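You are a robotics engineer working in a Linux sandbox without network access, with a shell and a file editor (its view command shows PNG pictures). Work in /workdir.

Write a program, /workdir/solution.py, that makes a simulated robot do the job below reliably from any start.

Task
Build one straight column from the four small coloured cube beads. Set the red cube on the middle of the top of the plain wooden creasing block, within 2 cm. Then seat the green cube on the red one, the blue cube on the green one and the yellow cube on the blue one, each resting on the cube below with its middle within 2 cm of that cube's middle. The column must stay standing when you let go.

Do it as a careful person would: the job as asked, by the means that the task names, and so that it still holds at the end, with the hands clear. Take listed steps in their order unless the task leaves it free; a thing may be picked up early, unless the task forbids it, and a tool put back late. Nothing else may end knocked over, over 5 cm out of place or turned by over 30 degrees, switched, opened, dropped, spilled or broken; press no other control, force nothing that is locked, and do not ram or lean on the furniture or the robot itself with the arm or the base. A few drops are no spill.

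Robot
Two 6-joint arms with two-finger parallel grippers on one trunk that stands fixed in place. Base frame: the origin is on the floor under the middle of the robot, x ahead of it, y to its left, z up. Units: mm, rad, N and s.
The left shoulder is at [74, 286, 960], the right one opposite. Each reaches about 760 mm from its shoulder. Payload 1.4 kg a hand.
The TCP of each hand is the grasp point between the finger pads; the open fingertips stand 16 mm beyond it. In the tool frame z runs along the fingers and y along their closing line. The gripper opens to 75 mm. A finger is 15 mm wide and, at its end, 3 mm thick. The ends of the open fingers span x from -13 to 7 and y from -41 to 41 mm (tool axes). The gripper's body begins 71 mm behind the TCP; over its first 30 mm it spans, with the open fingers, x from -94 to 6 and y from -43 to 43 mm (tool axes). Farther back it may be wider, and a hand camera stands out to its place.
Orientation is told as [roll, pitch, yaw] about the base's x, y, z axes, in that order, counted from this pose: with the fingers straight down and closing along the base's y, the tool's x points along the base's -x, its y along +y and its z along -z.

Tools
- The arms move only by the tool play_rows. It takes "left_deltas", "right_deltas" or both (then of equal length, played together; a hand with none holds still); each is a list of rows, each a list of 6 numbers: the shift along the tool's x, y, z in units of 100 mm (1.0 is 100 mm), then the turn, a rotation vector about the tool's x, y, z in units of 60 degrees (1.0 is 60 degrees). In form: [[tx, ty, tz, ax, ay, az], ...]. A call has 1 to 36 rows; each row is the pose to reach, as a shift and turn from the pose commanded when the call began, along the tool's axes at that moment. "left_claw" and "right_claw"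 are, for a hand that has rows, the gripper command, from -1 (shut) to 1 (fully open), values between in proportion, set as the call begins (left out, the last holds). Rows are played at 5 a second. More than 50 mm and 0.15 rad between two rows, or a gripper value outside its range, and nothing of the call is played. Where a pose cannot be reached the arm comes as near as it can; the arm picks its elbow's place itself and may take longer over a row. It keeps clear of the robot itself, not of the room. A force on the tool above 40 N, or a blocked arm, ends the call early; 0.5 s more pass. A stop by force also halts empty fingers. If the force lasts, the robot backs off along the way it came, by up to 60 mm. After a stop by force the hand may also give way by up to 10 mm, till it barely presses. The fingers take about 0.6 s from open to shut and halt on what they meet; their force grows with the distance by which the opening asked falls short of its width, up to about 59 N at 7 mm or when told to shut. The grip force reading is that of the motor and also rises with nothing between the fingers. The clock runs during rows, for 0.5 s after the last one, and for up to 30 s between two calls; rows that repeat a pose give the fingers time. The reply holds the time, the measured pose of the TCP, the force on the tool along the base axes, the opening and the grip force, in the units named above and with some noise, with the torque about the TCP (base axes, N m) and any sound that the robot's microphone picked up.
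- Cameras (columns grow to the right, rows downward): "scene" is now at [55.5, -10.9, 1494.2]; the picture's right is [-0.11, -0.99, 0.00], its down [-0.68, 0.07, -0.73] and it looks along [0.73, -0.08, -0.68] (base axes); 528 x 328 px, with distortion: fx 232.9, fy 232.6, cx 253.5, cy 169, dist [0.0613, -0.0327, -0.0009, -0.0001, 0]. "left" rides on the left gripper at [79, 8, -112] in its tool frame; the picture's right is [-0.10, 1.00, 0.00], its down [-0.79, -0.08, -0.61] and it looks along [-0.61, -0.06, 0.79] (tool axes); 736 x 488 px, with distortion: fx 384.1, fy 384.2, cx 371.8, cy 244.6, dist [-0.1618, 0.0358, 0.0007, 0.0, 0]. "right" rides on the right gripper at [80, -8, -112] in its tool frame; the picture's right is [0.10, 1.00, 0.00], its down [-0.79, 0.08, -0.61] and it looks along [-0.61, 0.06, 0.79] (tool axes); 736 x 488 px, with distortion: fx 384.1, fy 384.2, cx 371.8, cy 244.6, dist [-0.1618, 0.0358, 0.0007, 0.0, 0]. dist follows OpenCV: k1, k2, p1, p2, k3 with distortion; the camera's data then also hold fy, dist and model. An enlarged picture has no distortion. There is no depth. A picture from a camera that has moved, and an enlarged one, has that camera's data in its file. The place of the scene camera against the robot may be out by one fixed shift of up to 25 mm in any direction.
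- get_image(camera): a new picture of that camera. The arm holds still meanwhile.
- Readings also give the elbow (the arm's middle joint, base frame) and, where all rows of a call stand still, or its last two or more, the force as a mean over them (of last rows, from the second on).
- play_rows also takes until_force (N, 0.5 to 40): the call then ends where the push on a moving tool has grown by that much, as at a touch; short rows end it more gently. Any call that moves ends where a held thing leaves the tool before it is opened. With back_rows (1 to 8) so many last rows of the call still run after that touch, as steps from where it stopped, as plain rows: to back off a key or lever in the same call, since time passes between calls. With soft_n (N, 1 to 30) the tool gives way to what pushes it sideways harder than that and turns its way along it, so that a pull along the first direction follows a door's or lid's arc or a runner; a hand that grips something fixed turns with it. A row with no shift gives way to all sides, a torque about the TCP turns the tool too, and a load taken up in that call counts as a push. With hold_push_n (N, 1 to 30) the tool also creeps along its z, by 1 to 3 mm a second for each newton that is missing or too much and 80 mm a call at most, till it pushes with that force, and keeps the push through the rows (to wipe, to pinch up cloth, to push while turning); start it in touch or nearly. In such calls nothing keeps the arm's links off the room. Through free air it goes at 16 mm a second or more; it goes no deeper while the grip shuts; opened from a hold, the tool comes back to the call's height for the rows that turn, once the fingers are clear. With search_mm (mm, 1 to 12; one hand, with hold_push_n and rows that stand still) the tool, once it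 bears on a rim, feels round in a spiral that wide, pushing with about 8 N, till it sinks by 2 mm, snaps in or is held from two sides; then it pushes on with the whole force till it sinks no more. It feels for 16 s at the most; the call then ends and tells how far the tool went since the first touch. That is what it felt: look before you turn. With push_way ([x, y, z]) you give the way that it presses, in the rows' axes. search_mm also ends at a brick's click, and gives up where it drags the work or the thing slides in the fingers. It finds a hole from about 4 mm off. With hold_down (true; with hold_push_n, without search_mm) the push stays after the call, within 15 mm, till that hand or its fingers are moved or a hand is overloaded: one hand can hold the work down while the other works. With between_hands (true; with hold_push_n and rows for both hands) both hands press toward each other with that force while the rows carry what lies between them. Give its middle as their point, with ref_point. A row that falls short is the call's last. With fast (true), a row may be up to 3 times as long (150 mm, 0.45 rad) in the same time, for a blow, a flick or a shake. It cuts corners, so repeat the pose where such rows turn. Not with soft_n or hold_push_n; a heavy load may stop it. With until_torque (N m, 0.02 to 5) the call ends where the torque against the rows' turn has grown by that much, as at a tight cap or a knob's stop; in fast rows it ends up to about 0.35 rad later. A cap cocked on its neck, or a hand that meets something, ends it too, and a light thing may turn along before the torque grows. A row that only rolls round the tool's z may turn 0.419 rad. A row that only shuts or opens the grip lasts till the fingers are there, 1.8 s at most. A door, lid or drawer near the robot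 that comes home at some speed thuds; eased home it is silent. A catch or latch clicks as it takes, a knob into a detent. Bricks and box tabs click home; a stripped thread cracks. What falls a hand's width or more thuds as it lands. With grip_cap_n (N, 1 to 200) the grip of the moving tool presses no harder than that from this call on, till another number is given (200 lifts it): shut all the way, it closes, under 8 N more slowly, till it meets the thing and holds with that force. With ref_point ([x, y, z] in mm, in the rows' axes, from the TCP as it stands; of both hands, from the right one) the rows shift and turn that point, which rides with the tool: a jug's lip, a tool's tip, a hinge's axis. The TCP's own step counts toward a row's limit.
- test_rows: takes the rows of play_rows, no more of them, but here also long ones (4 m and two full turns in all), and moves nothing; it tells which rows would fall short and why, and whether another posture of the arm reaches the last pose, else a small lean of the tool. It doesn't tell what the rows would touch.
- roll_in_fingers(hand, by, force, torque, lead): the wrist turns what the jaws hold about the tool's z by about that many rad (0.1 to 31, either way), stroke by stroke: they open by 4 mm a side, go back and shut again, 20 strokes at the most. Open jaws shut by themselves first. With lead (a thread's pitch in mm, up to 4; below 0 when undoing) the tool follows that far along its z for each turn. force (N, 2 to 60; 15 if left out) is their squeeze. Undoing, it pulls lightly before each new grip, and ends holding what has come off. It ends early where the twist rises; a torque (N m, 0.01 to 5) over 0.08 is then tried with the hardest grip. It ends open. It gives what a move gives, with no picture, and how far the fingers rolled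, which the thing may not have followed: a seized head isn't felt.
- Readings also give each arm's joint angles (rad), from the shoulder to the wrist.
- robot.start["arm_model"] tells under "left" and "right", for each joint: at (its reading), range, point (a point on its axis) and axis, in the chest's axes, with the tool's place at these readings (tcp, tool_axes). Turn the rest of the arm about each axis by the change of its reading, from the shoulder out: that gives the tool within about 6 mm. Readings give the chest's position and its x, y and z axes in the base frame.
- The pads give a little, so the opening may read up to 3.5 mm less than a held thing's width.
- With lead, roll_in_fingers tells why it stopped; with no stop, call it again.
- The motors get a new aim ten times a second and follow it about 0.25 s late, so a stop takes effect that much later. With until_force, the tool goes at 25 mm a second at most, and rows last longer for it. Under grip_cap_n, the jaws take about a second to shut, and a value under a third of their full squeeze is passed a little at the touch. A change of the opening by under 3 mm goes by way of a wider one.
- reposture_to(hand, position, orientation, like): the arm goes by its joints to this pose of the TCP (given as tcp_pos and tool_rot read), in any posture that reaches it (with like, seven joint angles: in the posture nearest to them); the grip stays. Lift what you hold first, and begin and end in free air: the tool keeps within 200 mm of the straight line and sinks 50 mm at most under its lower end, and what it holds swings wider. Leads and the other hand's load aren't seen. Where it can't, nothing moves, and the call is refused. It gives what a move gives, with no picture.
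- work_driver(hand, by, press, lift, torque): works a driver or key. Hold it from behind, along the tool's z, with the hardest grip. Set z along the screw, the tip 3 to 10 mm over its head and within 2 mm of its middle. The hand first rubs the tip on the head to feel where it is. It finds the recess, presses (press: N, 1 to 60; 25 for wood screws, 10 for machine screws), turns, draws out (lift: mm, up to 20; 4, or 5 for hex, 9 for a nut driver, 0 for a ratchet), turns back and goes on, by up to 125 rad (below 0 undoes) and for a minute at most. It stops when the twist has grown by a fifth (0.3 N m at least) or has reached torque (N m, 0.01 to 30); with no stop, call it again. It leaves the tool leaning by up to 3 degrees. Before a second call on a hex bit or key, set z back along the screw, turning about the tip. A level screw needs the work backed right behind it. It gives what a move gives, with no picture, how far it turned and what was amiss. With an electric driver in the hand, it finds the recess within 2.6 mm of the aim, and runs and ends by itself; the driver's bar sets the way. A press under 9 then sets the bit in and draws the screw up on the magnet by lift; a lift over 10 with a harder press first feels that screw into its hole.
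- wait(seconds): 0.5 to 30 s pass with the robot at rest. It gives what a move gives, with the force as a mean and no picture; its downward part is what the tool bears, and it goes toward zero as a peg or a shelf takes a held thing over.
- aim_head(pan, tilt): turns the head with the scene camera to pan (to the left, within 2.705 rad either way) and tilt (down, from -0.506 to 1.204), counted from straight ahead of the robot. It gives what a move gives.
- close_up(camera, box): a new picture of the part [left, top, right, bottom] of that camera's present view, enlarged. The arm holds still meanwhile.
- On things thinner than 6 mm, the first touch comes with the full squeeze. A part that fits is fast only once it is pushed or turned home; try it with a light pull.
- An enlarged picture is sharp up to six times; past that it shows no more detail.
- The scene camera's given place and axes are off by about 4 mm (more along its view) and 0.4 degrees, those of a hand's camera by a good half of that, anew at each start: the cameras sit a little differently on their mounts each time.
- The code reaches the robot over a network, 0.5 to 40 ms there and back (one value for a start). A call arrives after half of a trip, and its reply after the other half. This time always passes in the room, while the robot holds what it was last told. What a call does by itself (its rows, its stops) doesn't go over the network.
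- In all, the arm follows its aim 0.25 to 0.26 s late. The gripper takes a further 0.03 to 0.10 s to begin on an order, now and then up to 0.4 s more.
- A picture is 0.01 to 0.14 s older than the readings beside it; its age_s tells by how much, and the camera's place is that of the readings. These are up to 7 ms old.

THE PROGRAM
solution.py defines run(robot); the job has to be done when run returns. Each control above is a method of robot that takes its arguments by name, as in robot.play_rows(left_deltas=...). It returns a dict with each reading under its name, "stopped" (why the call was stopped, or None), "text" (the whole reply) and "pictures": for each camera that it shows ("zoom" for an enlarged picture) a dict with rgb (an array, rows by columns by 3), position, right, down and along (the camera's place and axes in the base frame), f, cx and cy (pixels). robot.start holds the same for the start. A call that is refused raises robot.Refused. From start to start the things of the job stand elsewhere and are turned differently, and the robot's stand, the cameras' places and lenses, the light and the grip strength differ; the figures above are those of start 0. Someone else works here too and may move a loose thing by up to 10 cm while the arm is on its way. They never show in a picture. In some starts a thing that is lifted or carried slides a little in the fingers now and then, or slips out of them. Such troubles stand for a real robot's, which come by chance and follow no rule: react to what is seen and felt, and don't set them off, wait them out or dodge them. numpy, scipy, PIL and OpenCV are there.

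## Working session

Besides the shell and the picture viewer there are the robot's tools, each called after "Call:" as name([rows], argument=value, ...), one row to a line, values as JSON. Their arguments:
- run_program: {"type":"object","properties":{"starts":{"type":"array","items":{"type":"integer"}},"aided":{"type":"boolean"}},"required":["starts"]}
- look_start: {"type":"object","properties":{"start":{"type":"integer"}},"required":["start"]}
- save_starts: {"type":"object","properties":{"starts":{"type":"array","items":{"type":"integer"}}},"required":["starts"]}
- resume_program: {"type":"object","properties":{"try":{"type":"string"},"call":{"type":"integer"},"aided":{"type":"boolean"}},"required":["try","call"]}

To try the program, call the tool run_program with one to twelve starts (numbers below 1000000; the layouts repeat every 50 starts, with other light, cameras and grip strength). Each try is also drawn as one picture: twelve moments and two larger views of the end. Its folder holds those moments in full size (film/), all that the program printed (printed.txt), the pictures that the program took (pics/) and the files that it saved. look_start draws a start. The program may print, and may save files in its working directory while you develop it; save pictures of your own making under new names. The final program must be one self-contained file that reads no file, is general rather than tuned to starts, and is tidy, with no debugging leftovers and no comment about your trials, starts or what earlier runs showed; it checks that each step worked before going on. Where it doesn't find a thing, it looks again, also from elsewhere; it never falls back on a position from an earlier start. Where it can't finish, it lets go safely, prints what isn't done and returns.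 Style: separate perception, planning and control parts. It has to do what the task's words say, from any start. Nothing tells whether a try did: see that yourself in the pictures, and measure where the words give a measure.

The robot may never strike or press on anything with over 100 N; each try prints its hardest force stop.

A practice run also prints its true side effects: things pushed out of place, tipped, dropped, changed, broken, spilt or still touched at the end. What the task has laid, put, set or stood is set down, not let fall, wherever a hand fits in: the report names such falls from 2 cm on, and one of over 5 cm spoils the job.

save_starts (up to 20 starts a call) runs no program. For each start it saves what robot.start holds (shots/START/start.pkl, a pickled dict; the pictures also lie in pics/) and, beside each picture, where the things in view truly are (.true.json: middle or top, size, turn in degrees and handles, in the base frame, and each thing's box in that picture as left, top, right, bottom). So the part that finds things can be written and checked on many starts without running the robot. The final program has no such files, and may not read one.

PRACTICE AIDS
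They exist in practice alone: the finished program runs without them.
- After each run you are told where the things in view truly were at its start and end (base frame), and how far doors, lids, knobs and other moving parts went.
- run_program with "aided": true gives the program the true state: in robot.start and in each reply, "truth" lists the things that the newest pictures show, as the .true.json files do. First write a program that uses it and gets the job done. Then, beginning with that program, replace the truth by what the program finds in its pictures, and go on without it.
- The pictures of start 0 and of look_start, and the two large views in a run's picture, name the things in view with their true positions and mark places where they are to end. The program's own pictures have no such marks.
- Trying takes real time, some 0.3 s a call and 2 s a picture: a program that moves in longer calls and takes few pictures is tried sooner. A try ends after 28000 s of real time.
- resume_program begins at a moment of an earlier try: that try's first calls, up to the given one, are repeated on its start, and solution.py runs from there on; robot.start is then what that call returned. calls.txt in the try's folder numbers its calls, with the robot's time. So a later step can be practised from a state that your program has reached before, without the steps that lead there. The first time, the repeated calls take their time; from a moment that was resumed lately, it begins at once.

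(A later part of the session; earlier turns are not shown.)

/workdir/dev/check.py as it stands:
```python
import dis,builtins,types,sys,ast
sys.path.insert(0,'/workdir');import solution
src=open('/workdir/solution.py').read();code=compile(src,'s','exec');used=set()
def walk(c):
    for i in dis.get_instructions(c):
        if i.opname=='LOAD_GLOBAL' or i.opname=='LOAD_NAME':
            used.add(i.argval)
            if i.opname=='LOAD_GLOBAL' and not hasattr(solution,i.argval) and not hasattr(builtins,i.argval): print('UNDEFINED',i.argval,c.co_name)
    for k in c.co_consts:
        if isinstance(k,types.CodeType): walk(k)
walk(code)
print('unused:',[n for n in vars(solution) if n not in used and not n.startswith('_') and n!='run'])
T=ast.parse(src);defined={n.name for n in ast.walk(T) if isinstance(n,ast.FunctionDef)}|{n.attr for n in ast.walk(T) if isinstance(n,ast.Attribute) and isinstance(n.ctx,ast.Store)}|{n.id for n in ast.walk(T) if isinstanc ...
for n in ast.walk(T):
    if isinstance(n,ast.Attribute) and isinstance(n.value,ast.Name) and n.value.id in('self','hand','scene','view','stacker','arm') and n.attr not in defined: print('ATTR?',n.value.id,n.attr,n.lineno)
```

```bash
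cd /workdir; cat src/e_control.py
```

```text
# ============================================================================== control

class Setback(Exception):
    """A step did not work out; the desk has to be looked over again."""


class Missing(Setback):
    """A thing of the job is in the view of no camera."""


def close_up(robot, name, lens, camera, points):
    """An enlarged picture of the part of a camera's view that holds the points."""
    local = carry(inverse(camera), points)
    local[:, 2] = np.maximum(local[:, 2], 0.7 * np.abs(local[:, :2]).max(axis=1))
    pixels = cv2.projectPoints(local, np.zeros(3), np.zeros(3), lens_matrix(lens),
                               np.asarray(lens.get("dist", np.zeros(5)), float))[0][:, 0]
    full = np.array(lens["rgb"].shape[1::-1], float)
    size = full * np.clip((np.ptp(pixels, axis=0) / full).max(), 1 / 6, 0.98)
    corner = np.clip((pixels.min(axis=0) + pixels.max(axis=0) - size) / 2, 0, full - size)
    box = [int(round(value)) for value in (*corner, *(corner + size))]
    return robot.close_up(camera=name, box=box)["pictures"]["zoom"]


class DeadBands:
    """Friction holds each joint until its command has run ahead; this tracks by how much it has."""

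    USUAL = np.array([0.005, 0.011, 0.006, 0.005, 0.003, 0.003])

    def __init__(self):
        self.half_width = self.USUAL
        self.lead = np.zeros(6)

    def update(self, asked, moved):
        lead = self.lead + asked - moved
        sliding = np.abs(moved) > 0.0035
        way = np.where(sliding, np.sign(moved), np.sign(lead))
        if np.abs(asked).max() > 0.25:
            self.half_width = self.USUAL
        else:
            at_edge = np.where(sliding, way * self.lead < 0, way * lead > self.half_width)
            found = np.where(at_edge, (self.half_width + way * lead) / 2, self.half_width)
            self.half_width = np.clip(found, 0.5 * self.USUAL, 2.0 * self.USUAL)
        self.lead = np.where(sliding, way * self.half_width, np.clip(lead, -self.half_width, self.half_width))

    def slack(self, step):
        """What has to be added to a step of the joints for them to carry it out."""
        return (np.sign(step) * self.half_width - self.lead) * np.clip(np.abs(step) / 0.002 - 0.5, 0, 1)


class Hand:
    """One arm with its gripper and camera. All poses are as this arm's readings have them."""

    def __init__(self, robot, side):
        self.robot, self.side = robot, side
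        self.arm = Arm(robot.start, side)
        self.read(robot.start)
        self.command = self.tool
        self.lens = robot.start["pictures"][side]
        self.mount = inverse(self.tool) @ camera_pose(self.lens)
        self.calibrated = False
        self.bands = DeadBands()
        self.sag = 20.0                 # how much lower than its readings the hand was last found to be
        self.held = None                # the fit of the held bead, in the grip frame

    def read(self, reply):
        rotation = Rotation.from_euler("xyz", reply[self.side + "_tool_rot"]).as_matrix()
        self.tool = pose(rotation @ FINGERS_DOWN, reply[self.side + "_tcp_pos"])
        self.joints = np.array(reply[self.side + "_joint angles"])[Arm.JOINTS]
        self.gap = reply[self.side + "_finger_gap"]

    @property
    def grip(self):
        return self.tool @ self.arm.tip

    @property
    def aim(self):
        return self.command @ self.arm.tip

    # ---- moving

    def rows_along(self, path):
        steps = [inverse(self.command) @ grip @ inverse(self.arm.tip) for grip in path]
        rows = [np.r_[step[:3, 3] / 100, turn_vector(step[:3, :3]) * 3 / np.pi].tolist() for step in steps]
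        return {self.side + "_deltas": rows}

    def reaches(self, grip):
        """Whether the robot's own test lets the hand come down to a grip frame, and a little beyond."""
        path = [self.arm.drawn_in(shifted(grip, shift), 8.0) for shift in ([0, 0, 65.0], [-8.0, 0, -12.0])]
        return "fall short" not in self.robot.test_rows(**self.rows_along(path))["text"]

    def play(self, path, gap=None, **options):
        """Command a row for each grip frame of the path; returns why the arm was stopped, if it was."""
        if gap is not None:
            options[self.side + "_claw"] = 2 * gap / FULL_GAP - 1
        reply = self.robot.play_rows(**self.rows_along(path), **options)
        before, asked = self.joints, self.joint_step(self.aim, path[-1])
        self.read(reply)
        self.bands.update(asked, self.joints - before)
        self.command = pose(turn(turn_vector(path[-1][:3, :3])), path[-1][:3, 3]) @ inverse(self.arm.tip)
        if reply["stopped"]:
            self.command = self.tool
        return reply["stopped"]

    def jacobian(self):
        return self.arm.forward(self.joints[None])[1]

    def joint_step(self, start, end):
        return Arm.joint_steps(self.jacobian(), start[None], end[None])[0][0]

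    def move(self, goal, gap=None, stride=24.0, spare=6.0):
        """Go straight to a grip frame at about stride mm a row, starting and ending gently.

        A nearly stretched arm sways, so there it goes slower and is given time to settle.
        """
        goal = self.arm.drawn_in(goal, spare)
        for _ in range(2):
            bends = [self.arm.elbow_bend(grip) for grip in (self.aim, goal)]
            rows = max(np.linalg.norm((goal - self.aim)[:3, 3]) / stride, angle_between(self.aim, goal) / 0.08,
                       abs(bends[1] - bends[0]) / (0.06 * min(bends) + 0.03))
            rest = 1 if bends[1] > 0.75 else 5
            rows = int(np.clip(np.ceil(rows) + 1, 2, 36 - rest))
            parts = 0.5 - 0.5 * np.cos(np.pi * np.arange(1, rows + 1) / rows)
            stopped = self.play([blend(self.aim, goal, part) for part in parts] + [goal] * rest, gap)
            if stopped:
                raise Setback(f"the {self.side} arm was stopped: {stopped}")
            if np.linalg.norm((self.aim - self.grip)[:3, 3]) < 40.0:
                return
            self.command = self.tool
        raise Setback(f"the {self.side} arm fell short of its goal")

    def nudge(self, goal, take_up_slack=True):
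        """Move by what is missing to a nearby grip frame; joints that turn back get their slack added."""
        extra = self.jacobian()[0] @ self.bands.slack(self.joint_step(self.grip, goal)) * take_up_slack
        self.move(pose(turn(extra[3:]) @ goal[:3, :3] @ self.grip[:3, :3].T @ self.aim[:3, :3],
                       self.aim[:3, 3] + goal[:3, 3] - self.grip[:3, 3] + extra[:3]), stride=6.0)

    def relax(self):
        """Take the strain out of the joints, so that the jolt of the fingers does not set the arm moving."""
        self.play([self.grip] * 2)

    def rise_to(self, height, spare=6.0):
        if self.aim[2, 3] < height:
            self.move(shifted(self.aim, UP * (height - self.aim[2, 3])), spare=spare)

    def travel(self, goal, height, gap=None):
        """Go up to that height and over to above the goal."""
        self.rise_to(height, spare=25.0)
        self.move(shifted(goal, UP * (height - goal[2, 3])), gap, spare=25.0)

    def set_gap(self, gap, rows=4, **options):
        self.play([self.aim] * rows, gap, **options)

    def go_to_lookout(self, index):
        """Stand high above the desk; the first lookout is also clear of the scene camera's view."""
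        x, y, z, heading, lean = LOOKOUTS[index]
        mirror = 1 if self.side == "left" else -1
        goal = pose(turn(heading * mirror * UP) @ leaning(lean), [x, y * mirror, z])
        if np.linalg.norm((self.grip - goal)[:3, 3]) > 30.0:
            self.rise_to(DESK_HEIGHT + 180.0, spare=25.0)
            self.move(goal)
        if angle_between(self.grip, self.aim) > 0.025:      # a stop leaves the command a little in doubt
            self.command = self.tool

    def descend(self, measure, tolerance, clearance):
        """Bring a frame that rides with the hand down on a target; measure() gives both anew.

        It has arrived within tolerance sideways and clearance above, or where it no longer goes down.
        """
        unanswered, meant = 0.0, np.inf
        for _ in range(30):
            tolerance += 0.03
            riding, target = measure()
            *aside, height = carry(inverse(target), riding[:3, 3])
            askew = np.arccos(min(riding[:3, 2] @ target[:3, 2], 1.0)) > 0.09
            low = height < 4.0
            unanswered = max(unanswered + height - meant, 0.0) if low and meant < 4.0 else 0.0
            in_line = np.hypot(*aside) < (1.6 * tolerance if low else tolerance + 0.25 * height)
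            if not in_line or (askew and height < 15.0):
                meant = np.clip(height, 18.0 if askew else 7.0, 25.0)
            elif height - clearance <= unanswered / 3.5:
                return
            else:
                meant = 0.45 * height - 0.3 - 0.3 * unanswered
            goal = stacked(target, meant)
            if height < min(2.0, meant):
                goal = shifted(riding, (meant - height) * target[:3, 2])
            elif height < 12.0:
                goal = pose(riding[:3, :3], goal[:3, 3])
            self.nudge(goal @ inverse(riding) @ self.grip, take_up_slack=not low or meant > height)
        raise Setback(f"the {self.side} hand did not settle on its target")

    def set_down(self):
        """Go down in short steps until the hand no longer follows, and leave the bead on the desk."""
        heights = [self.grip[2, 3]] * 3
        while heights[-3] - self.grip[2, 3] > 3.0 or self.grip[2, 3] - self.aim[2, 3] < 14.0:
            heights.append(self.grip[2, 3])
            self.move(shifted(self.aim, -3.0 * UP))
        self.let_go()

    def take_up(self, bead):
        """Shut the fingers on a bead, which as a rule turns it flat against them, and lift it."""
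        self.relax()
        held = inverse(self.grip) @ bead.pose
        self.held = bead._replace(pose=held)
        self.set_gap(0.0, rows=7, grip_cap_n=12.0)
        self.rise_to(self.grip[2, 3] + 30.0)
        if self.gap < BEAD_SIZE + 0.8:
            held = held @ upright([0, 0, 0], wrapped(np.arctan2(held[1, 1], held[1, 0]), np.pi / 2))
        self.held = bead._replace(pose=shifted(held, [0.0, -held[1, 3], 0.0]))

    def let_go(self):
        self.relax()
        self.set_gap(WORKING_GAP)
        self.held = None
        self.rise_to(self.grip[2, 3] + 35.0)

    # ---- looking

    def look(self, points):
        view = View(close_up(self.robot, self.side, self.lens, self.tool @ self.mount, points))
        self.tool = view.camera @ inverse(self.mount)
        return view

    def look_at(self, solid, frame, margin):
        ways = np.vstack([np.eye(3), -np.eye(3)])
        return self.look(np.vstack([carry(frame, solid.points) + margin * way for way in ways]))

    def calibrate(self):
        """Measure where the fully open fingertips lie in front of the camera."""
        view = self.look(carry(self.grip, [(0, y, z) for y in (-50, 50) for z in (-25, 20)]))
        fit = fit_fingertips(view, self.grip, self.gap)
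        if fit.support > 0.6:
            self.arm.tip = pose(None, carry(inverse(self.tool), fit.pose[:3, 3]))
            self.calibrated = True

    def shadow(self, view, with_bead=True):
        """Mask of what the fingers and a held bead cover."""
        mask = view.silhouette(fingers_solid(self.gap), self.grip, grow=0.7)
        if self.held and with_bead:
            mask |= view.silhouette(self.held.solid, self.grip @ self.held.pose, grow=0.7)
        return mask

    def find(self, colour, guess, leeway):
        """Fit a thing that should lie within leeway mm of the guess, first roughly, then enlarged."""
        shapes = shapes_of(colour)
        view = self.look_at(shapes[0], guess, leeway)
        sight = min(0.4 * leeway, 20.0) * unit(guess[:3, 3] - view.eye)
        guesses = [(shapes[0], shifted(guess, depth * sight) @ upright([0, 0, 0], swivel))
                   for swivel in ((0.0, np.pi) if BLOCK in shapes else (0.0, -0.5, 0.5)) for depth in (0, -1, 1)]
        fit = fit_solid(view, colour, guesses, leeway / 3, 0.05, 0.2, self.shadow(view))
        view = self.look_at(fit.solid, fit.pose, 8.0)
        hidden = self.shadow(view)
        fit = fit_solid(view, colour, [(shape, fit.pose) for shape in shapes], 6.0, 0.05, 0.1, hidden)
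        if not well_supported(fit) or fit.support * colour_fill(view, fit, colour, hidden) < 0.36:
            raise Setback(f"nothing {colour} of the right shape is where it was seen")
        return fit

    def follow(self, colour, known):
        """Fit a thing again after a small move."""
        view = self.look_at(known.solid, known.pose, 6.0)
        fit = refit(view, colour, known, self.shadow(view), 0.015, UP)
        return fit if well_supported(fit) else self.find(colour, known.pose, 25.0)

    def has_bead(self):
        return self.held is not None and 6.0 < self.gap < 19.0

    def check_held(self, colour):
        """Fit the bead in the fingers again, since it may have slid."""
        if not self.has_bead():
            raise Setback(f"the {colour} bead is not in the fingers")
        view = self.look_at(BEAD, self.grip @ self.held.pose, 10.0)
        known = self.held._replace(pose=self.grip @ self.held.pose)
        fit = refit(view, colour, known, self.shadow(view, with_bead=False), 0.04, self.grip[:3, 1])
        self.held = fit._replace(pose=inverse(self.grip) @ fit.pose)
        if not well_supported(fit):
            raise Setback(f"the {colour} bead cannot be made out in the fingers")

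    def holds_well(self, colour, meant):
        """Whether the bead is held by two faces, not by its edges, and about at the pose that was meant."""
        if self.gap > BEAD_SIZE + 1.5:
            return False
        self.check_held(colour)
        return np.linalg.norm((self.held.pose - meant)[:3, 3]) < 4.5


class Stacker:
    """Looks the desk over, moves one bead, checks the result, and so on until the column stands."""

    def __init__(self, robot):
        self.robot = robot
        self.hands = {side: Hand(robot, side) for side in SIDES}
        self.arms = [hand.arm for hand in self.hands.values()]
        self.scene = None
        self.brought = 0                # how many beads were ever carried to the column
        self.built = 0                  # how many were last seen to stand in it
        self.stagger = np.zeros((len(ORDER), 3))    # how far each sits off the one below
        self.leeway = 45.0              # how far from the place seen from afar a hand camera seeks a thing
        self.moving = None              # the colour of the bead that is being moved
        self.doubted = {colour: [] for colour in ORDER}     # where each bead was sought in vain
        self.failed = []                # the grasps that were tried since a bead was last lifted

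    def park(self):
        for hand in self.hands.values():
            hand.go_to_lookout(0)

    def scene_view(self):
        self.robot.aim_head(pan=0.0, tilt=1.0)
        lens = self.robot.get_image(camera="scene")["pictures"]["scene"]
        low, high = WORK_AREA.min(axis=0), WORK_AREA.max(axis=0)
        tiles = []
        for x in ((0.0, 0.47), (0.42, 1.0)):
            for y in ((0.0, 0.51), (0.49, 1.0)):
                corners = [low + (high - low) * [a, b, 0] + z * UP for a in x for b in y for z in (0, 70)]
                tiles.append(close_up(self.robot, "scene", lens, camera_pose(lens), corners))
        return View(stitch(tiles))

    def search(self, seek):
        """What seek(view) first finds in the hand cameras' views from their lookouts, or None."""
        for index in range(len(LOOKOUTS)):
            for side, hand in self.hands.items():
                hand.go_to_lookout(index)
                found = seek(View(self.robot.get_image(camera=side)["pictures"][side]))
                hand.go_to_lookout(0)
                if found is not None:
                    return found
        return None

    def survey(self):
        self.park()
        view = self.scene_view()
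        block = find_block(view)
        block = self.search(find_block) if block is None else block
        if block is None:
            raise Missing("the block is not to be seen")
        self.scene = scene = Scene(view, block, self.brought, self.doubted)
        self.built = len(scene.column)
        for colour in ORDER[self.built:self.built + 1]:
            if colour not in scene.loose and self.search(lambda other: scene.add_bead(
                    other, colour, likeliest(other, spot_beads(other, colour), self.doubted[colour]))) is None:
                raise Missing(f"the {colour} bead is not to be seen")

    def first_in_reach(self, grasps):
        for grasp in grasps:
            if grasp.cost < HOPELESS and self.hands[grasp.side].reaches(grasp.grip):
                return grasp
        raise Setback(f"no way to hold the {self.moving} bead is in reach")

    def pick(self, grasp, seat):
        colour, hand = self.moving, self.hands[grasp.side]
        seen, obstacles = self.scene.loose[colour], self.scene.obstacles(colour)
        self.failed.append(grasp)
        outlook = vantage(obstacles, grasp.grip, 65.0)
        hand.travel(outlook, DESK_HEIGHT + 130.0, WORKING_GAP if hand.calibrated else FULL_GAP)
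        if not hand.calibrated:
            hand.calibrate()
        hand.move(outlook, WORKING_GAP, spare=15.0)
        bead = hand.find(colour, shifted(seen, hand.sag * UP), self.leeway)
        offset = bead.pose[:3, 3] - seen[:3, 3]
        picks = rank_picks([hand.arm], self.scene, colour, bead.pose, seat, self.failed[:-1], offset)
        held = inverse(self.first_in_reach(picks).grip) @ bead.pose
        self.doubted[colour].pop()
        hand.sag = offset[2]
        hand.nudge(stacked(bead.pose, 45.0) @ inverse(held))

        def measure():
            nonlocal bead
            bead = hand.follow(colour, bead)
            return hand.grip @ held, bead.pose

        hand.descend(measure, tolerance=1.4, clearance=1.2)
        place = nearer_place(hand.arm, obstacles, hand.grip, offset)
        hand.take_up(bead)
        if not hand.holds_well(colour, held):
            hand.move(shifted(place, UP * (hand.aim - place)[2, 3]))
            hand.set_down()
            raise Setback(f"the {colour} bead was held badly, so it was put back")
        self.failed = []

    def grip_to_set(self, hand, spot, held, offset=np.zeros(3)):
        """The best grip frame in reach that sets the moving bead, held so, on a spot."""
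        obstacles = self.scene.obstacles(self.moving, with_block=False)
        return self.first_in_reach(rank_grasps(hand.arm, obstacles, spot, held, 0.1, offset)).grip

    def bring(self, hand, goal):
        """Carry the bead to a grip frame, as low as is safe."""
        start = shifted(hand.grip, -hand.sag * UP)
        height = clear_height(self.scene.obstacles(self.moving), start, goal)
        hand.travel(goal, height + hand.sag)
        hand.move(shifted(goal, hand.sag * UP))

    def stack(self, hand):
        colour, scene = self.moving, self.scene
        seat = scene.seat()

        def check_held():
            hand.check_held(colour)
            if not 0.1 < lean_of(inverse(hand.held.pose)) < 1.02:
                raise Setback(f"the {colour} bead has turned in the fingers")

        check_held()
        self.brought = max(self.brought, self.built + 1)
        grip = self.grip_to_set(hand, seat, hand.held.pose)
        self.bring(hand, vantage(scene.obstacles(colour, with_block=False), grip, 38.0))
        check_held()
        if scene.column:
            below, seen, rise = ORDER[self.built - 1], scene.column[-1], BEAD_SIZE
        else:
            below, seen, rise = "wood", scene.block, BEAD_SIZE / 2
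        base = hand.find(below, shifted(seen, hand.sag * UP), self.leeway)
        offset = stacked(base.pose, rise)[:3, 3] - seat[:3, 3]
        hand.sag = offset[2]
        grip = self.grip_to_set(hand, stacked(base.pose, rise), hand.held.pose, offset)
        # The bead goes over the middle of all those under it, so that small errors do not add up.
        self.stagger[self.built:] = 0.0
        places = np.cumsum(self.stagger, axis=0)[:max(self.built, 1)]
        inward = np.clip(places.mean(axis=0) - places[-1], -1.2, 1.2)
        resting = inverse(base.pose) @ shifted(grip @ hand.held.pose, inward)
        hand.nudge(stacked(base.pose @ resting, 35.0) @ inverse(hand.held.pose))

        def measure():
            nonlocal base
            check_held()
            base = hand.follow(below, base)
            return hand.grip @ hand.held.pose, base.pose @ resting

        hand.descend(measure, tolerance=0.8 if scene.column else 1.2, clearance=0.8)
        bead = hand.held._replace(pose=hand.grip @ hand.held.pose)
        hand.let_go()
        bead = hand.follow(colour, bead)
        view = hand.look_at(base.solid, base.pose, 8.0)
        hidden = hand.shadow(view) | view.silhouette(bead.solid, bead.pose, grow=0.7)
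        base = fit_solid(view, below, [(base.solid, base.pose)], 4.0, 0.03, 0.03, hidden)
        self.check_seat((bead.pose - stacked(base.pose, rise))[:3, 3])

    def check_seat(self, error):
        if np.hypot(*error[:2]) > 5.5 or abs(error[2]) > 4.0:
            raise Setback(f"the {self.moving} bead does not sit where it was put")
        self.stagger[self.built, :2] = error[:2]

    def empty_hands(self):
        """Set a bead that is still held on a free part of the desk."""
        for hand in self.hands.values():
            if hand.held:
                hand.set_gap(None)
            if hand.has_bead():
                lean = np.clip(lean_of(hand.grip), LEANS[0], LEANS[-2])
                _, bare = map_desk(self.scene_view())
                spot = free_spot(self.arms, self.scene.obstacles(self.moving), bare)
                self.bring(hand, shifted(self.grip_to_set(hand, spot, hold(lean)), 25.0 * UP))
                hand.set_down()
            elif hand.held:
                hand.held = None
                hand.rise_to(hand.grip[2, 3] + 35.0)

    def advance(self):
        """Take up one bead, and seat it on the column if it is the next and that can be done well."""
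        scene = self.scene
        strays = scene.in_the_way()
        self.moving = colour = strays[0] if strays else ORDER[self.built]
        bead, seat = scene.loose[colour], scene.seat()
        self.doubted[colour].append(bead[:3, 3])
        fetch = self.first_in_reach(rank_picks(self.arms, scene, colour, bead, None, self.failed))
        for direct in [] if strays else rank_picks(self.arms, scene, colour, bead, seat, self.failed):
            if direct.cost < fetch.cost + 4.0 and self.hands[direct.side].reaches(direct.grip):
                self.pick(direct, seat)
                self.stack(self.hands[direct.side])
                return
        self.pick(fetch, None)

    def work(self, attempts=24):
        """Tell whether the whole column was seen to stand; the last rounds only clear the hands."""
        searches = 0
        for attempt in range(attempts + 3):
            try:
                self.empty_hands()
                self.survey()
                if self.built == len(ORDER) or attempt >= attempts:
                    return self.built == len(ORDER)
                self.advance()
            except (Setback, self.robot.Refused) as setback:
                searches += isinstance(setback, Missing)
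                self.leeway = min(self.leeway + 10.0, 85.0)
                print(f"Setback: {setback}.")
                if searches == 3:
                    break
        return False


def run(robot):
    stacker = Stacker(robot)
    if stacker.work():
        print("The column of four beads stands on the block.")
    elif stacker.built < len(ORDER):
        print("Not done: the column lacks", ", ".join(ORDER[stacker.built:]))
    else:
        print("Not done: the last check of the column.")
```

```bash
cd /workdir; ls dev; cat dev/build.sh; cat dev/debug.py; cat dev/sum.py; ls runs | tail -20
```

```text
a.png
an2.py
an2b.py
an2c.py
an3.py
an4.py
an5.py
an6.py
an7.py
an8.py
an9.py
base.py
beads.png
blockfits.pkl
blocks.png
build.sh
check.py
debug.py
e1.py
e2.py
e3.py
e4.py
e5.py
e6.py
ed.py
lib.py
mk.py
p1.py
p2.py
p3.py
p4.py
p5.py
scenes0.png
scenes20.png
show.py
sum.py
t1.py
t10.py
t11.py
t12.py
t13.py
t14.py
t15.py
t16.py
t17.py
t18.py
t19.py
t2.py
t20.py
t21.py
t22.py
t23.py
t24.py
t25.py
t26.py
t27.py
t28.py
t3.py
t4.py
t5.py
t6.py
t7.py
t8.py
t9.py
v.png
v2.png
x1.py
x2.py
x3.py
x4.py
x5.py
x6.py
x7.py
#!/bin/bash
cd /workdir
if [ "$1" = final ]; then cat src/*.py > solution.py; else cat src/*.py dev/debug.py > solution.py; fi
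python3 dev/check.py


# ---- development tracing
import pickle, time, traceback, builtins
np.set_printoptions(linewidth=200, suppress=True, precision=1)
_LOG = []
_OUT = []
def _t(*a): _OUT.append(' '.join(map(str, a)))
def print(*a): _t(*a); builtins.print(*a)
def _pic(view): return dict(rgb=view.rgb.astype(np.uint8), f=view.focal, cx=view.centre[0], cy=view.centre[1], position=view.eye, right=view.camera[:3,0], down=view.camera[:3,1], along=view.camera[:3,2])
def _wrap():
    g = globals()
    real_fit = g['fit_solid']
    def fit_solid(view, colour, guesses, shift, tilt, swivel, hidden=None, **kw):
        f = real_fit(view, colour, guesses, shift, tilt, swivel, hidden, **kw)
        gs = guesses[0][1]
        k = BEAD_LIES.index(f.solid) if f.solid in BEAD_LIES else -1
        _t(f"    fit#{len(_LOG)} {colour} k{k} sup {f.support:.2f} at {f.pose[:3,3]} d {f.pose[:3,3]-gs[:3,3]} tilt {np.degrees(f.pose[:2,2])} drot {np.degrees(turn_vector(f.pose[:3,:3]@gs[:3,:3].T))} f{view.focal:.0f}")
        _LOG.append(dict(view=_pic(view), colour=colour, guesses=[(BEAD_LIES.index(s) if s in BEAD_LIES else -1, p) for s, p in guesses], spread=(shift, tilt, swivel), hidden=None if hidden is None else np.packbits(hidden), fit=(k, f.pose, f.support)))
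        return f
    g['fit_solid'] = fit_solid
    real_play = Hand.play
    def play(self, path, gap=None, **o):
        b = self.grip; ok = 'EXC'
        try:
            ok = real_play(self, path, gap, **o)
            return ok
        finally:
            _t(f"  {self.side} n{len(path)} at {self.grip[:3,3]} moved {self.grip[:3,3]-b[:3,3]} lag {self.grip[:3,3]-path[-1][:3,3]} ang {angle_between(self.grip,path[-1]):.3f} lean {np.degrees(lean_of(self.grip)):.0f} gap {self.gap} F {_F.get(self.side)} hw {(1000*self.bands.half_width[:4]).round().astype(int)} ld {(1000*self.bands.lead[:4]).round().astype(int)} sp {self.arm.spare_reach(self.aim):.0f} {'SHORT' if ok or np.linalg.norm(self.grip[:3,3]-path[-1][:3,3])>30 else ''}")
    Hand.play = play
    real_desc = Hand.descend
    def descend(self, measure, *a, **k):
        def m():
            r, t = measure()
            _t(f"  > error {carry(inverse(t), r[:3,3])} rot {np.degrees(turn_vector(t[:3,:3].T@r[:3,:3]))}")
            return r, t
        return real_desc(self, m, *a, **k)
    Hand.descend = descend
    real_take = Hand.take_up
    def take_up(self, bead):
        _t('take'); real_take(self, bead); _t('taken', self.gap)
    Hand.take_up = take_up
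    real_down = Hand.set_down
    def set_down(self):
        _t('set_down'); real_down(self)
    Hand.set_down = set_down
    real_cal = Hand.calibrate
    def calibrate(self):
        real_cal(self); _t('calibrate', self.side, self.calibrated, self.arm.tip[:3,3]-FINGERTIP)
    Hand.calibrate = calibrate
    real_seat = Stacker.check_seat
    def check_seat(self, error):
        _t('seated', self.moving, error); return real_seat(self, error)
    Stacker.check_seat = check_seat
    real_rank = g['rank_picks']; _P = {}
    def rank_picks(arms, scene, colour, bead, seat, failed, *a):
        r = real_rank(arms, scene, colour, bead, seat, failed, *a); _P.update(r=r, bead=bead, seat=seat, a=a); return r
    g['rank_picks'] = rank_picks
    real_first = Stacker.first_in_reach
    def first_in_reach(self, grasps):
        p = real_first(self, grasps); k = [q is p for q in grasps].index(True)
        if k: _t('VETO', k)
        if grasps is _P.get('r'):
            arm = self.hands[p.side].arm; h = np.arctan2(-p.grip[0,1], p.grip[1,1]); bead = _P['bead']
            _t(f"plan {self.moving} {'direct' if _P['seat'] is not None else 'fetch'} {p.side} cost {p.cost:.1f} radial {arm.distance(bead[:3,3]):.0f} lean {np.degrees(np.arccos(-p.grip[2,2])):.0f} swing {np.degrees(wrapped(h-arm.bearing(bead[:3,3]))):.0f} skew {np.degrees(wrapped(h-heading_of(bead),np.pi/2)):.0f} {_P['a']}")
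        return p
    Stacker.first_in_reach = first_in_reach
    real_view = Stacker.scene_view
    def scene_view(self):
        view = real_view(self)
        _LOG.append(dict(view=_pic(view), colour='scene', built=self.brought))
        return view
    Stacker.scene_view = scene_view
    real_survey = Stacker.survey
    def survey(self):
        n = len(_LOG)
        real_survey(self); s = self.scene
        _t(f'SURVEY#{n} block', s.block[:2,3], round(np.degrees(heading_of(s.block))), 'column', len(s.column), [c[:2,3] for c in s.column[-1:]], 'loose', {c: p[:3,3].round().tolist() for c, p in s.loose.items()})
    Stacker.survey = survey
    real_run = g['run']
    _F = {}
    def run(robot):
        class Spy:
            start = robot.start; Refused = robot.Refused; n = 0
            def __getattr__(self, name):
                def call(**k):
                    Spy.n += 1
                    r = getattr(robot, name)(**k)
                    for s in SIDES:
                        if s + '_contact_force' in r: _F[s] = np.round(r[s + '_contact_force'])
                    if r.get('stopped'): _t('STOPPED call', Spy.n, r['stopped'])
                    if name == 'aim_head': _t('call', Spy.n, 't', r.get('time_s'))
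                    extra = [l for l in r['text'].split('\n') if 'sound' in l.lower() or 'heard' in l.lower()]
                    if extra: _t('SOUND call', Spy.n, extra)
                    return r
                return call
        try:
            real_run(Spy())
        except Exception:
            print(traceback.format_exc())
        for e in _LOG: e['view']['rgb'] = cv2.imencode('.jpg', e['view']['rgb'], [1, 97, cv2.IMWRITE_JPEG_SAMPLING_FACTOR, cv2.IMWRITE_JPEG_SAMPLING_FACTOR_444])[1]
        pickle.dump(_LOG, open('log.pkl', 'wb'))
        open('trace.txt', 'w').write('\n'.join(_OUT) + '\n')
    g['run'] = run
_wrap()
import sys,glob,re
for d in sorted(sum((glob.glob(f'/workdir/runs/{a}*') for a in sys.argv[1:]),[])):
    try: L=open(d+'/trace.txt').read().split('\n')
    except Exception: continue
    print('==',d.split('/')[-1]);steps=0;low=[];plan='';last='';out=[];fm=0
    for l in L:
        if l.startswith('  > error'): steps+=1;last=l[10:l.index(']')+1];continue
        m=re.match(r'    fit#(\d+) (\w+) k\S+ sup (\S+)',l)
        if m:
            if float(m[3])<.7: low.append(f'#{m[1]}{m[2][0]}{m[3][1:]}')
            continue
        if l.startswith('  left') or l.startswith('  right'):
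            if 'SHORT' in l: out.append('SHORT')
            continue
        if l.startswith('plan') and 'array' in l:
            w=l.split();out.append(f"{w[1]} {'F/' if w[2][0]=='f' else ''}{w[3][0]} c{w[5]} r{w[7]} l{w[9]} sw{w[11]} sk{w[13]} off{[round(float(x)) for x in re.findall(r'-?[0-9]+[.]?[0-9]*',l[l.index('array'):])]}")
        elif l.startswith('seated'): out.append(f'seat {steps} {" ".join(last.split())}->{" ".join(l.split()[2:])}');steps=0
        elif l.startswith('VETO'): out.append(l)
        elif l=='take': out.append(f'pick {steps} {" ".join(last.split())}');steps=0
        elif l.startswith('taken'): out[-1]+=' g'+l.split()[1]
        elif l.startswith('calibrate') and 'False' in l: out.append('UNCAL')
        elif l.startswith(('Setback','STOPPED','SOUND','Not','Trace')): out.append((f'({steps} steps) ' if steps else '')+'!'+l[:110]);steps=0
        elif l.startswith('SURVEY'):
            if out: print('  ',' | '.join(out),' '.join(low[:8]))
            out=[];low=[]
    if out: print('  ',' | '.join(out),' '.join(low[:8]))
027_start64
027_start83
028_start64
028_start83
029_start64
029_start76
030_start100
030_start104
030_start114
030_start121
030_start122
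030_start133
031_start172
031_start52
031_start53
031_start56
031_start58
031_start60
031_start61
031_start62
```

```bash
cd /workdir; ls runs/031_start172 2>/dev/null || ls -d runs/*172*; cat runs/031*172*/printed.txt; head -c 9000 runs/031*172*/trace.txt
```

```text
calls.txt
film
film.png
log.pkl
pics
printed.txt
solution.py
trace.txt
The column of four beads stands on the block.
  left n3 at [340.1 504.6 916.7] moved [-1.2 -0.9 11.4] lag [-1.2 -0.9 -3.3] ang 0.011 lean 0 gap 75.2 F [-1. -1. -2.] hw [ 5 11  6  5] ld [-2 -8 -6  5] sp 92 
  left n13 at [342.1 403.3 983.5] moved [   2.  -101.3   66.8] lag [ 2.1  3.3 -1.5] ang 0.007 lean 26 gap 75.2 F [2. 1. 2.] hw [ 5 11  6  5] ld [  5 -11   6   5] sp 138 
  right n13 at [ 338.6 -399.8  984.8] moved [  43.7 -256.5   38.6] lag [-1.4  0.2 -0.2] ang 0.007 lean 26 gap 74.9 F [-3.  2. -2.] hw [ 5 11  6  5] ld [ -5 -11   6  -5] sp 138 
call 4 t 8.8
SURVEY#0 block [514.3 -71. ] -70 column 0 [] loose {'red': [487.0, 156.0, 746.0], 'green': [696.0, -30.0, 746.0], 'blue': [460.0, -212.0, 746.0], 'yellow': [712.0, -71.0, 746.0]}
plan red fetch left cost 0.8 radial 451 lean 20 swing 35 skew -0 ()
  left n16 at [463.3 148.9 871.3] moved [ 121.1 -254.4 -112.1] lag [0.3 0.2 1.3] ang 0.005 lean 35 gap 75.2 F [-3.  3. -0.] hw [ 5 11  6  5] ld [ 5 11  6 -5] sp 155 
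calibrate left True [-0.3 -0.4  2.6]
  left n5 at [465.8 147.5 814.6] moved [  0.5  -1.6 -54.5] lag [ 2.9 -1.2  6.6] ang 0.012 lean 35 gap 29.4 F [-0.  1.  2.] hw [ 5 11  6  5] ld [ 4 11  6 -5] sp 177 
    fit#1 red k0 sup 0.93 at [484.7 144.  742.4] d [ -2.6 -11.6 -23.6] tilt [0.5 4.5] drot [-4.4  0.9  9.1] f898
    fit#2 red k0 sup 0.94 at [484.8 144.1 742.3] d [ 0.2  0.1 -0.1] tilt [0.3 4.8] drot [-0.3 -0.2 -0.1] f2040
plan red direct left cost 1.4 radial 453 lean 39 swing -45 skew -0 (array([ -2.4, -11.6,  -3.7]),)
  left n20 at [486.2 151.  788.6] moved [ 20.3   3.6 -25.8] lag [ 0.6 -0.8  2. ] ang 0.010 lean 39 gap 29.4 F [-3.  0.  1.] hw [ 5 11  6  5] ld [-5 11 -6 -5] sp 159 
    fit#3 red k0 sup 0.87 at [481.4 149.6 748.5] d [-3.4  5.5  6.2] tilt [1.  4.4] drot [ 0.4  0.7 -0. ] f2100
  > error [ 2.6 -3.6 43.3] rot [-0.9 -2.   0.5]
  left n7 at [479.9 152.  764. ] moved [ -5.8   0.5 -24.7] lag [-1.3 -0.2  1.5] ang 0.006 lean 39 gap 29.4 F [-4.  0.  1.] hw [ 5 11  6  5] ld [-5 11 -6 -5] sp 157 
    fit#4 red k0 sup 0.91 at [481.6 151.2 748.4] d [ 0.2  1.6 -0.2] tilt [1.1 4.3] drot [0.1 0.1 0.2] f2196
  > error [-2.2  0.4 18.6] rot [-0.1  0.  -0.5]
  left n4 at [480.4 152.  753.4] moved [  1.2  -0.7 -10.6] lag [-2.7 -0.4  1.9] ang 0.008 lean 38 gap 29.4 F [-3. -0.  1.] hw [ 5 11  6  5] ld [-1 11 -5 -5] sp 157 
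    fit#5 red k0 sup 0.91 at [481.6 151.9 748.3] d [ 0.1  0.7 -0.1] tilt [1.  4.3] drot [ 0.  -0.1  0. ] f2227
  > error [-1.7 -0.1  8. ] rot [-0.   0.4 -0.1]
  left n3 at [482.  152.6 749.5] moved [ 2.2  0.1 -3.7] lag [-3.  -0.9  2.6] ang 0.006 lean 38 gap 29.4 F [-4.  0.  1.] hw [ 5 11  6  5] ld [-4 11 -6 -5] sp 156 
    fit#6 red k0 sup 0.92 at [481.7 152.4 748.5] d [0.1 0.5 0.2] tilt [0.9 4.2] drot [ 0.1 -0.1  0.2] f2262
  > error [-0.2 -0.4  3.7] rot [-0.   0.6 -0.2]
  left n3 at [482.2 152.8 746. ] moved [ 1.  -0.1 -3.2] lag [-2.8 -0.9  1.6] ang 0.006 lean 38 gap 29.4 F [-4. -0.  2.] hw [ 5 11  6  5] ld [-3 11 -5 -5] sp 156 
    fit#7 red k0 sup 0.92 at [482.  152.6 748.4] d [ 0.3  0.1 -0.1] tilt [0.9 4.2] drot [ 0.  -0.   0.1] f2243
  > error [ 0.2 -0.1  0.6] rot [ 0.   0.6 -0.2]
take
  left n2 at [482.2 152.7 746.4] moved [ 0.4 -0.6  0.5] lag [ 0.4 -0.6  0.5] ang 0.002 lean 38 gap 29.4 F [-0.  0.  1.] hw [ 5 11  6  5] ld [-2  4  6 -1] sp 158 
  left n7 at [482.2 152.9 746.4] moved [ 0.   0.1 -0. ] lag [ 0.5 -0.4  0.5] ang 0.002 lean 38 gap 11.3 F [ 0. -2.  0.] hw [ 5 11  6  5] ld [-2  4  6 -1] sp 158 
  left n4 at [475.8 153.5 767.7] moved [-6.4  0.6 21.3] lag [-5.9  0.2 -8.7] ang 0.016 lean 38 gap 11.3 F [ 1. -1. -3.] hw [ 5 12  6  8] ld [ -4 -12  -6   8] sp 154 
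taken 11.3
    fit#8 red k0 sup 0.92 at [476.  153.1 770.1] d [ 0.5 -0.8  0.6] tilt [2.1 4. ] drot [ 0.1  0.3 -1.1] f2088
    fit#9 red k0 sup 0.90 at [476.1 153.1 770.1] d [-0.  0.  0.] tilt [2.2 4. ] drot [-0.1  0.1 -0.4] f2088
  left n4 at [477.4 154.1 807.3] moved [ 2.   0.2 39.8] lag [-4.4  0.8 -9.5] ang 0.018 lean 38 gap 11.3 F [-0. -1. -2.] hw [ 5 12  6  8] ld [ -2 -12  -6   8] sp 145 
  left n11 at [503.4 -45.7 819.6] moved [  26.  -199.9   12.2] lag [1.9 2.8 2.7] ang 0.013 lean 36 gap 11.3 F [-5.  4. -1.] hw [ 5 11  6  5] ld [ 5 11 -6  5] sp 63 
  left n3 at [504.8 -48.5 810.5] moved [ 1.4 -2.8 -9.1] lag [3.3 0.1 8.7] ang 0.017 lean 36 gap 11.3 F [0. 1. 2.] hw [ 5 11 12 10] ld [  5  11  12 -10] sp 66 
    fit#10 red k0 sup 0.97 at [504.8 -48.8 812.7] d [ 0.  -0.1 -0.1] tilt [-0.3  0.8] drot [-0.   0.2 -0.2] f2114
    fit#11 wood k-1 sup 0.88 at [507.5 -79.6 767.3] d [-6.7 -8.6  7. ] tilt [0.7 4.7] drot [-4.7  0.8  1.1] f519
    fit#12 wood k-1 sup 0.88 at [507.5 -78.4 768.4] d [-0.   1.2  1.1] tilt [1.7 4.1] drot [ 0.5  1.  -0. ] f964
  left n8 at [509.4 -75.6 808. ] moved [  5.4 -27.9  -2.1] lag [2.3 2.3 3.2] ang 0.014 lean 38 gap 11.3 F [-5.  5. -1.] hw [ 5 11  3  3] ld [ 5 11 -3  3] sp 48 
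    fit#13 red k0 sup 0.97 at [509.6 -75.9 810.5] d [-0.1  0.1  0.1] tilt [1.5 3.6] drot [ 0.  -0.1  0.4] f2088
    fit#14 wood k-1 sup 0.93 at [506.6 -77.2 769. ] d [-0.9  1.3  0.5] tilt [2.6 3.9] drot [ 0.2  0.9 -0.2] f831
  > error [ 0.2 -2.  35.6] rot [-0.3 -1.1  0.6]
  left n6 at [509.3 -74.4 790.6] moved [  0.4   0.8 -17.4] lag [ 0.7 -1.7  7.1] ang 0.011 lean 37 gap 11.3 F [-1. -0.  2.] hw [ 4 11 10  9] ld [-4 11 10 -9] sp 50 
    fit#15 red k0 sup 0.98 at [509.6 -74.7 793. ] d [0. 0. 0.] tilt [2.5 3.8] drot [ 0.  -0.1  0.3] f2088
    fit#16 wood k-1 sup 0.86 at [509.7 -74.  768.4] d [ 3.1  3.1 -0.6] tilt [2.3 4.9] drot [-1.  -0.4  0.2] f852
  > error [-2.2 -1.9 18.5] rot [ 1.  -0.3  0.4]
  left n4 at [509.1 -72.8 776.6] moved [  0.2   1.1 -13.8] lag [-0.2 -1.9  3.8] ang 0.003 lean 38 gap 11.3 F [ 1. -0.  1.] hw [ 4 11 10  9] ld [-4 11 10 -9] sp 55 
    fit#17 red k0 sup 0.95 at [509.3 -72.9 779.2] d [-0.   0.1  0. ] tilt [2.7 5. ] drot [-0.  0.  0.] f2088
    fit#18 wood k-1 sup 0.86 at [510.  -73.  768.9] d [0.3 1.  0.5] tilt [1.9 4.9] drot [-0.  -0.3 -0.1] f893
  > error [-1.3 -0.2  4.1] rot [ 0.2  0.7 -0.1]
  left n3 at [510.7 -73.3 776.4] moved [ 2.1 -1.1 -0.2] lag [-1.5 -1.5  3.7] ang 0.004 lean 39 gap 11.3 F [-3.  2.  1.] hw [ 4 14 10  9] ld [-4 14 10 -9] sp 54 
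    fit#19 red k0 sup 0.95 at [510.8 -73.4 778.9] d [-0.  0.  0.] tilt [2.3 5.2] drot [-0.  0. -0.] f2088
    fit#20 wood k-1 sup 0.83 at [510.1 -72.7 769.2] d [0.1 0.3 0.3] tilt [2.2 5.1] drot [-0.3  0.3 -0. ] f877
  > error [-0.4 -1.6  3.6] rot [-0.   0.1 -0.1]
  left n3 at [511.4 -73.8 776.3] moved [ 1.3 -1.  -0. ] lag [-0.2 -3.3  6.7] ang 0.008 lean 39 gap 11.3 F [ 0. -1.  2.] hw [ 5 14 12  9] ld [-5 14 12 -9] sp 56 
    fit#21 red k0 sup 0.95 at [511.8 -73.8 778.7] d [-0.  0.  0.] tilt [2.1 5.4] drot [ 0. -0.  0.] f2088
    fit#22 wood k-1 sup 0.84 at [510.  -72.9 768.9] d [-0.1 -0.2 -0.3] tilt [2.1 5.1] drot [ 0.  -0.2 -0. ] f869
  > error [ 0.3 -2.3  3.6] rot [-0.2  0.2 -0.1]
  left n6 at [510.6 -70.4 777.7] moved [-0.4  2.8  1.7] lag [ -4.2   0.9 -11.4] ang 0.024 lean 39 gap 11.3 F [ 4. -2. -2.] hw [ 5 15 12  9] ld [ -5 -15  12  -8] sp 57 
    fit#23 red k0 sup 0.95 at [510.9 -70.8 780.2] d [ 0. -0. -0.] tilt [2.2 5.3] drot [-0.  0. -0.] f2088
    fit#24 wood k-1 sup 0.87 at [510.4 -73.2 770.1] d [ 0.4 -0.3  1.1] tilt [1.8 4.9] drot [ 0.2 -0.2  0.1] f894
  > error [0.8 1.2 4.2] rot [-0.2  0.6  0.1]
  left n5 at [513.7 -76.7 782.3] moved [ 3.5 -6.6  4.8] lag [0.8 1.7 4.9] ang 0.008 lean 40 gap 11.3 F [-1.  1. -0.] hw [ 4 18  7  9] ld [ 4 18 -7 -9] sp 54 
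    fit#25 red k0 sup 0.97 at [514.  -76.7 784.8] d [ 0.  -0.1 -0. ] tilt [1.5 6.1] drot [-0.1  0.1 -0.4] f2088
    fit#26 wood k-1 sup 0.88 at [508.  -75.7 768.9] d [-2.5 -2.6 -1.2] tilt [1.9 4.1] drot [ 0.8  0.  -0.2] f831
  > error [ 3.8 -4.5 10. ] rot [-2.   0.6 -0.5]
  left n5 at [509.  -74.8 783.4] moved [-4.3  1.2  1.2] lag [-0.4  2.4 -9.8] ang 0.017 lean 40 gap 11.3 F [ 5. -4. -3.] hw [ 4 19 12  9] ld [  4 -19  12  -9] sp 61 
    fit#27 red k0 sup 0.97 at [509.3 -75.  786.1] d [ 0.  0. -0.] tilt [1.4 6.1] drot [ 0.1 -0.1  0.4] f2088
    fit#28 wood k-1 sup 0.85 at [508.5 -75.6 770.2] d [0.5 0.2 1.3] tilt [1.9 4.7] drot [-0.7  0.  -0. ] f874
  > error [-0.1 -0.8  9.9] rot [-1.5  0.2 -0.1]
  left n7 at [507.3 -73.7 772.1] moved [ -1.3   0.6 -11.4] lag [ 3.9 -0.6  6.3] ang 0.016 lean 40 gap 11.3 F [-1.  2.  3.] hw [ 4 15 12  9] ld [ 4 15 12 -9] sp 62 
    fit#29 red k0 sup 0.89 at [507.3 -73.6 774.7] d [-0.1  0.2  0.1] tilt [1.8 5.9] drot [-0.   0.2 -0.6] f2088
    fit#30 wood k-1 sup 0.85 at [508.4 -75.  768.4] d [-0.1  0.5 -1.8] tilt [1.8 4.1] drot [ 0.7 -0.1  0.1] f935
  > error [-0.6  1.4  0.4] rot [-1.6  0.9 -0.7]
  left n2 at [508.2 -73.4 772.7] moved [ 1.4 -0.3  0.6] lag [ 1.4 -0.3  0.6] ang 0.004 lean 40 gap 11.3 F [ 2. -1.  0.] hw [ 4 15 12  9] ld [ 3  4 12 -9] sp 63 
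  left n4 at [508.  -73.3 771.5] moved [-0.2  0.1 -1.2] lag [ 1.2 -0.2 -0.6] ang 0.004 lean 40 gap 30.2 F [ 3. -1. -1.] hw [ 4 15 12  9] ld [ 1  4 12 -9] sp 63 
  left n4 at [503.1 -70.3 793. ] moved [-4.8  3.  21.5] lag [ -3.6   2.8 -13.5] ang 0.019 lean 39 gap 30.2 F [ 0.  1. -2.] hw [ 4 16  3  2] ld [  1 -16  -3   2] sp 58 
    fit
```

```bash
cd /workdir; python3 dev/sum.py 031_start172; grep -n "SURVEY" runs/031_start172/trace.txt | cut -c1-200; cat dev/x7.py | head -60
```

```text
== 031_start172
   red l c1.4 r453 l39 sw-45 sk-0 off[-2, -12, -4] | pick 5 [ 0.2 -0.1 0.6] g11.3 | seat 9 [-0.6 1.4 0.4]->[-0.5 0.4 -0. ] 
   green r c10.5 r692 l55 sw-19 sk7 off[-4, 11, 6] | pick 6 [-1.5 0.4 -1.9] g11.3 | seat 16 [1. 0.1 0.2]->[-0.1 -0.1 0.4] 
   blue r c0.7 r414 l23 sw-25 sk-0 off[3, 4, -1] | pick 12 [0.4 0.3 1.4] g11.4 | seat 5 [-0.3 0.8 0.7]->[-0.7 -0.6 0.9] 
   yellow r c9.2 r692 l55 sw-20 sk15 off[-3, 12, 5] | pick 5 [0.6 1.1 0.6] g11.4 | seat 5 [0.2 0.8 0.8]->[-0.8 -0. 0. ] 
5:SURVEY#0 block [514.3 -71. ] -70 column 0 [] loose {'red': [487.0, 156.0, 746.0], 'green': [696.0, -30.0, 746.0], 'blue': [460.0, -212.0, 746.0], 'yellow': [712.0, -71.0, 746.0]}
86:SURVEY#33 block [515.7 -70.4] 112 column 1 [array([514.3, -71.2])] loose {'green': [696.0, -30.0, 746.0], 'blue': [460.0, -212.0, 746.0], 'yellow': [712.0, -71.0, 746.0]}
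199:SURVEY#82 block [511.3 -72. ] -71 column 2 [array([511.9, -72.6])] loose {'blue': [460.0, -212.0, 746.0], 'yellow': [712.0, -71.0, 746.0]}
284:SURVEY#114 block [511.2 -72. ] -71 column 3 [array([512.5, -72.7])] loose {'yellow': [712.0, -71.0, 746.0]}
348:SURVEY#139 block [511.3 -72. ] -71 column 4 [array([511.7, -72.7])] loose {}


def run(robot):
    S = Stacker(robot); S.survey(); sc = S.scene
    best = None
    for c, b in sc.loose.items():
        for side, h in S.hands.items():
            g = rank_grasps(h.arm, sc.obstacles(c), b, hold(LEANS[-1]), 0.0)
            cost = np.mean([x.cost for x in g[:10]]) + 0.01 * abs(h.arm.distance(b[:3, 3]) - 570)
            if best is None or cost < best[0]: best = cost, c, h
    _, colour, hand = best; S.moving = colour
    print('exp', best[0], colour, hand.side)
    bead = None
    trials = [(s, m) for s in SKEWS for m in MODES]
    for skew, (cap, forward) in trials:
        try:
            H = inverse(pose(leaning(LEANS[-1]), [-4.5 + 5.7 * LEANS[-1] + forward - 1.0, 0.0, -3.0]))
            def grip_for(b):
                gs = [b @ upright([0, 0, 0], k * np.pi / 2 + s * np.radians(skew)) @ inverse(H) for k in range(4) for s in (-1, 1)]
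                return min(gs, key=lambda g: abs(wrapped(np.arctan2(-g[0, 1], g[1, 1]) - hand.arm.bearing(b[:3, 3]))))
            if bead is None:
                S.survey(); seen = S.scene.loose[colour]
                o = vantage(S.scene.obstacles(colour), grip_for(seen), 65.0)
                hand.travel(o, DESK_HEIGHT + 130.0, WORKING_GAP if hand.calibrated else FULL_GAP)
                if not hand.calibrated: hand.calibrate()
                hand.move(o, WORKING_GAP, spare=15.0)
                bead = hand.find(colour, BEAD_LIES, shifted(seen, hand.sag * UP), 45.0)
            held = inverse(grip_for(bead.pose)) @ bead.pose
            hand.nudge(stacked(bead.pose, 30.0) @ inverse(held))
            def measure():
                nonlocal bead
                bead = hand.follow(colour, bead)
                return hand.grip @ held, bead.pose
            hand.descend(measure, tolerance=1.2, clearance=0.8)
            was = inverse(hand.grip) @ bead.pose
            def psi(b): return wrapped(heading_of(b) - np.arctan2(-hand.grip[0, 1], hand.grip[1, 1]), np.pi / 2)
            p0, b0, g0 = psi(bead.pose), bead.pose, hand.grip
            way = -np.sign(p0) * cap * unit(hand.grip[:3, 1] * [1, 1, 0])
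            hand.move(shifted(hand.aim, 36.0 * way), stride=4.0)
            g1 = hand.grip
            hand.move(shifted(hand.aim, -10.0 * way + 8 * UP), stride=6.0)
            hand.rise_to(hand.grip[2, 3] + 20.0)
            bead = hand.find(colour, BEAD_LIES, shifted(b0, 22 * way), 30.0)
            axes = np.array([np.cross(way, UP) * np.sign(np.cross(way, UP) @ hand.grip[:3, 2]), way, UP])
            print(f'R side {cap} fwd {forward} at {(leaning(LEANS[-1]) @ was[:3, 3]).round(1)} skew {np.degrees(p0):.0f} -> {np.degrees(psi(bead.pose)):.0f} bead {(axes @ (bead.pose - b0)[:3, 3]).round(0)} hand {(axes @ (g1 - g0)[:3, 3]).round(0)} k{BEAD_LIES.index(bead.solid)} sup {bead.support:.2f}')
        except Setback as e:
            print('Setback', e); bead = None
            if hand.has_bead(): hand.lower_to_desk()
            hand.let_go()
    S.park()
SKEWS = (30, 38, 22, 44)
MODES = ((1, 1.0), (-1, 1.0), (1, 3.5), (-1, 3.5))
```

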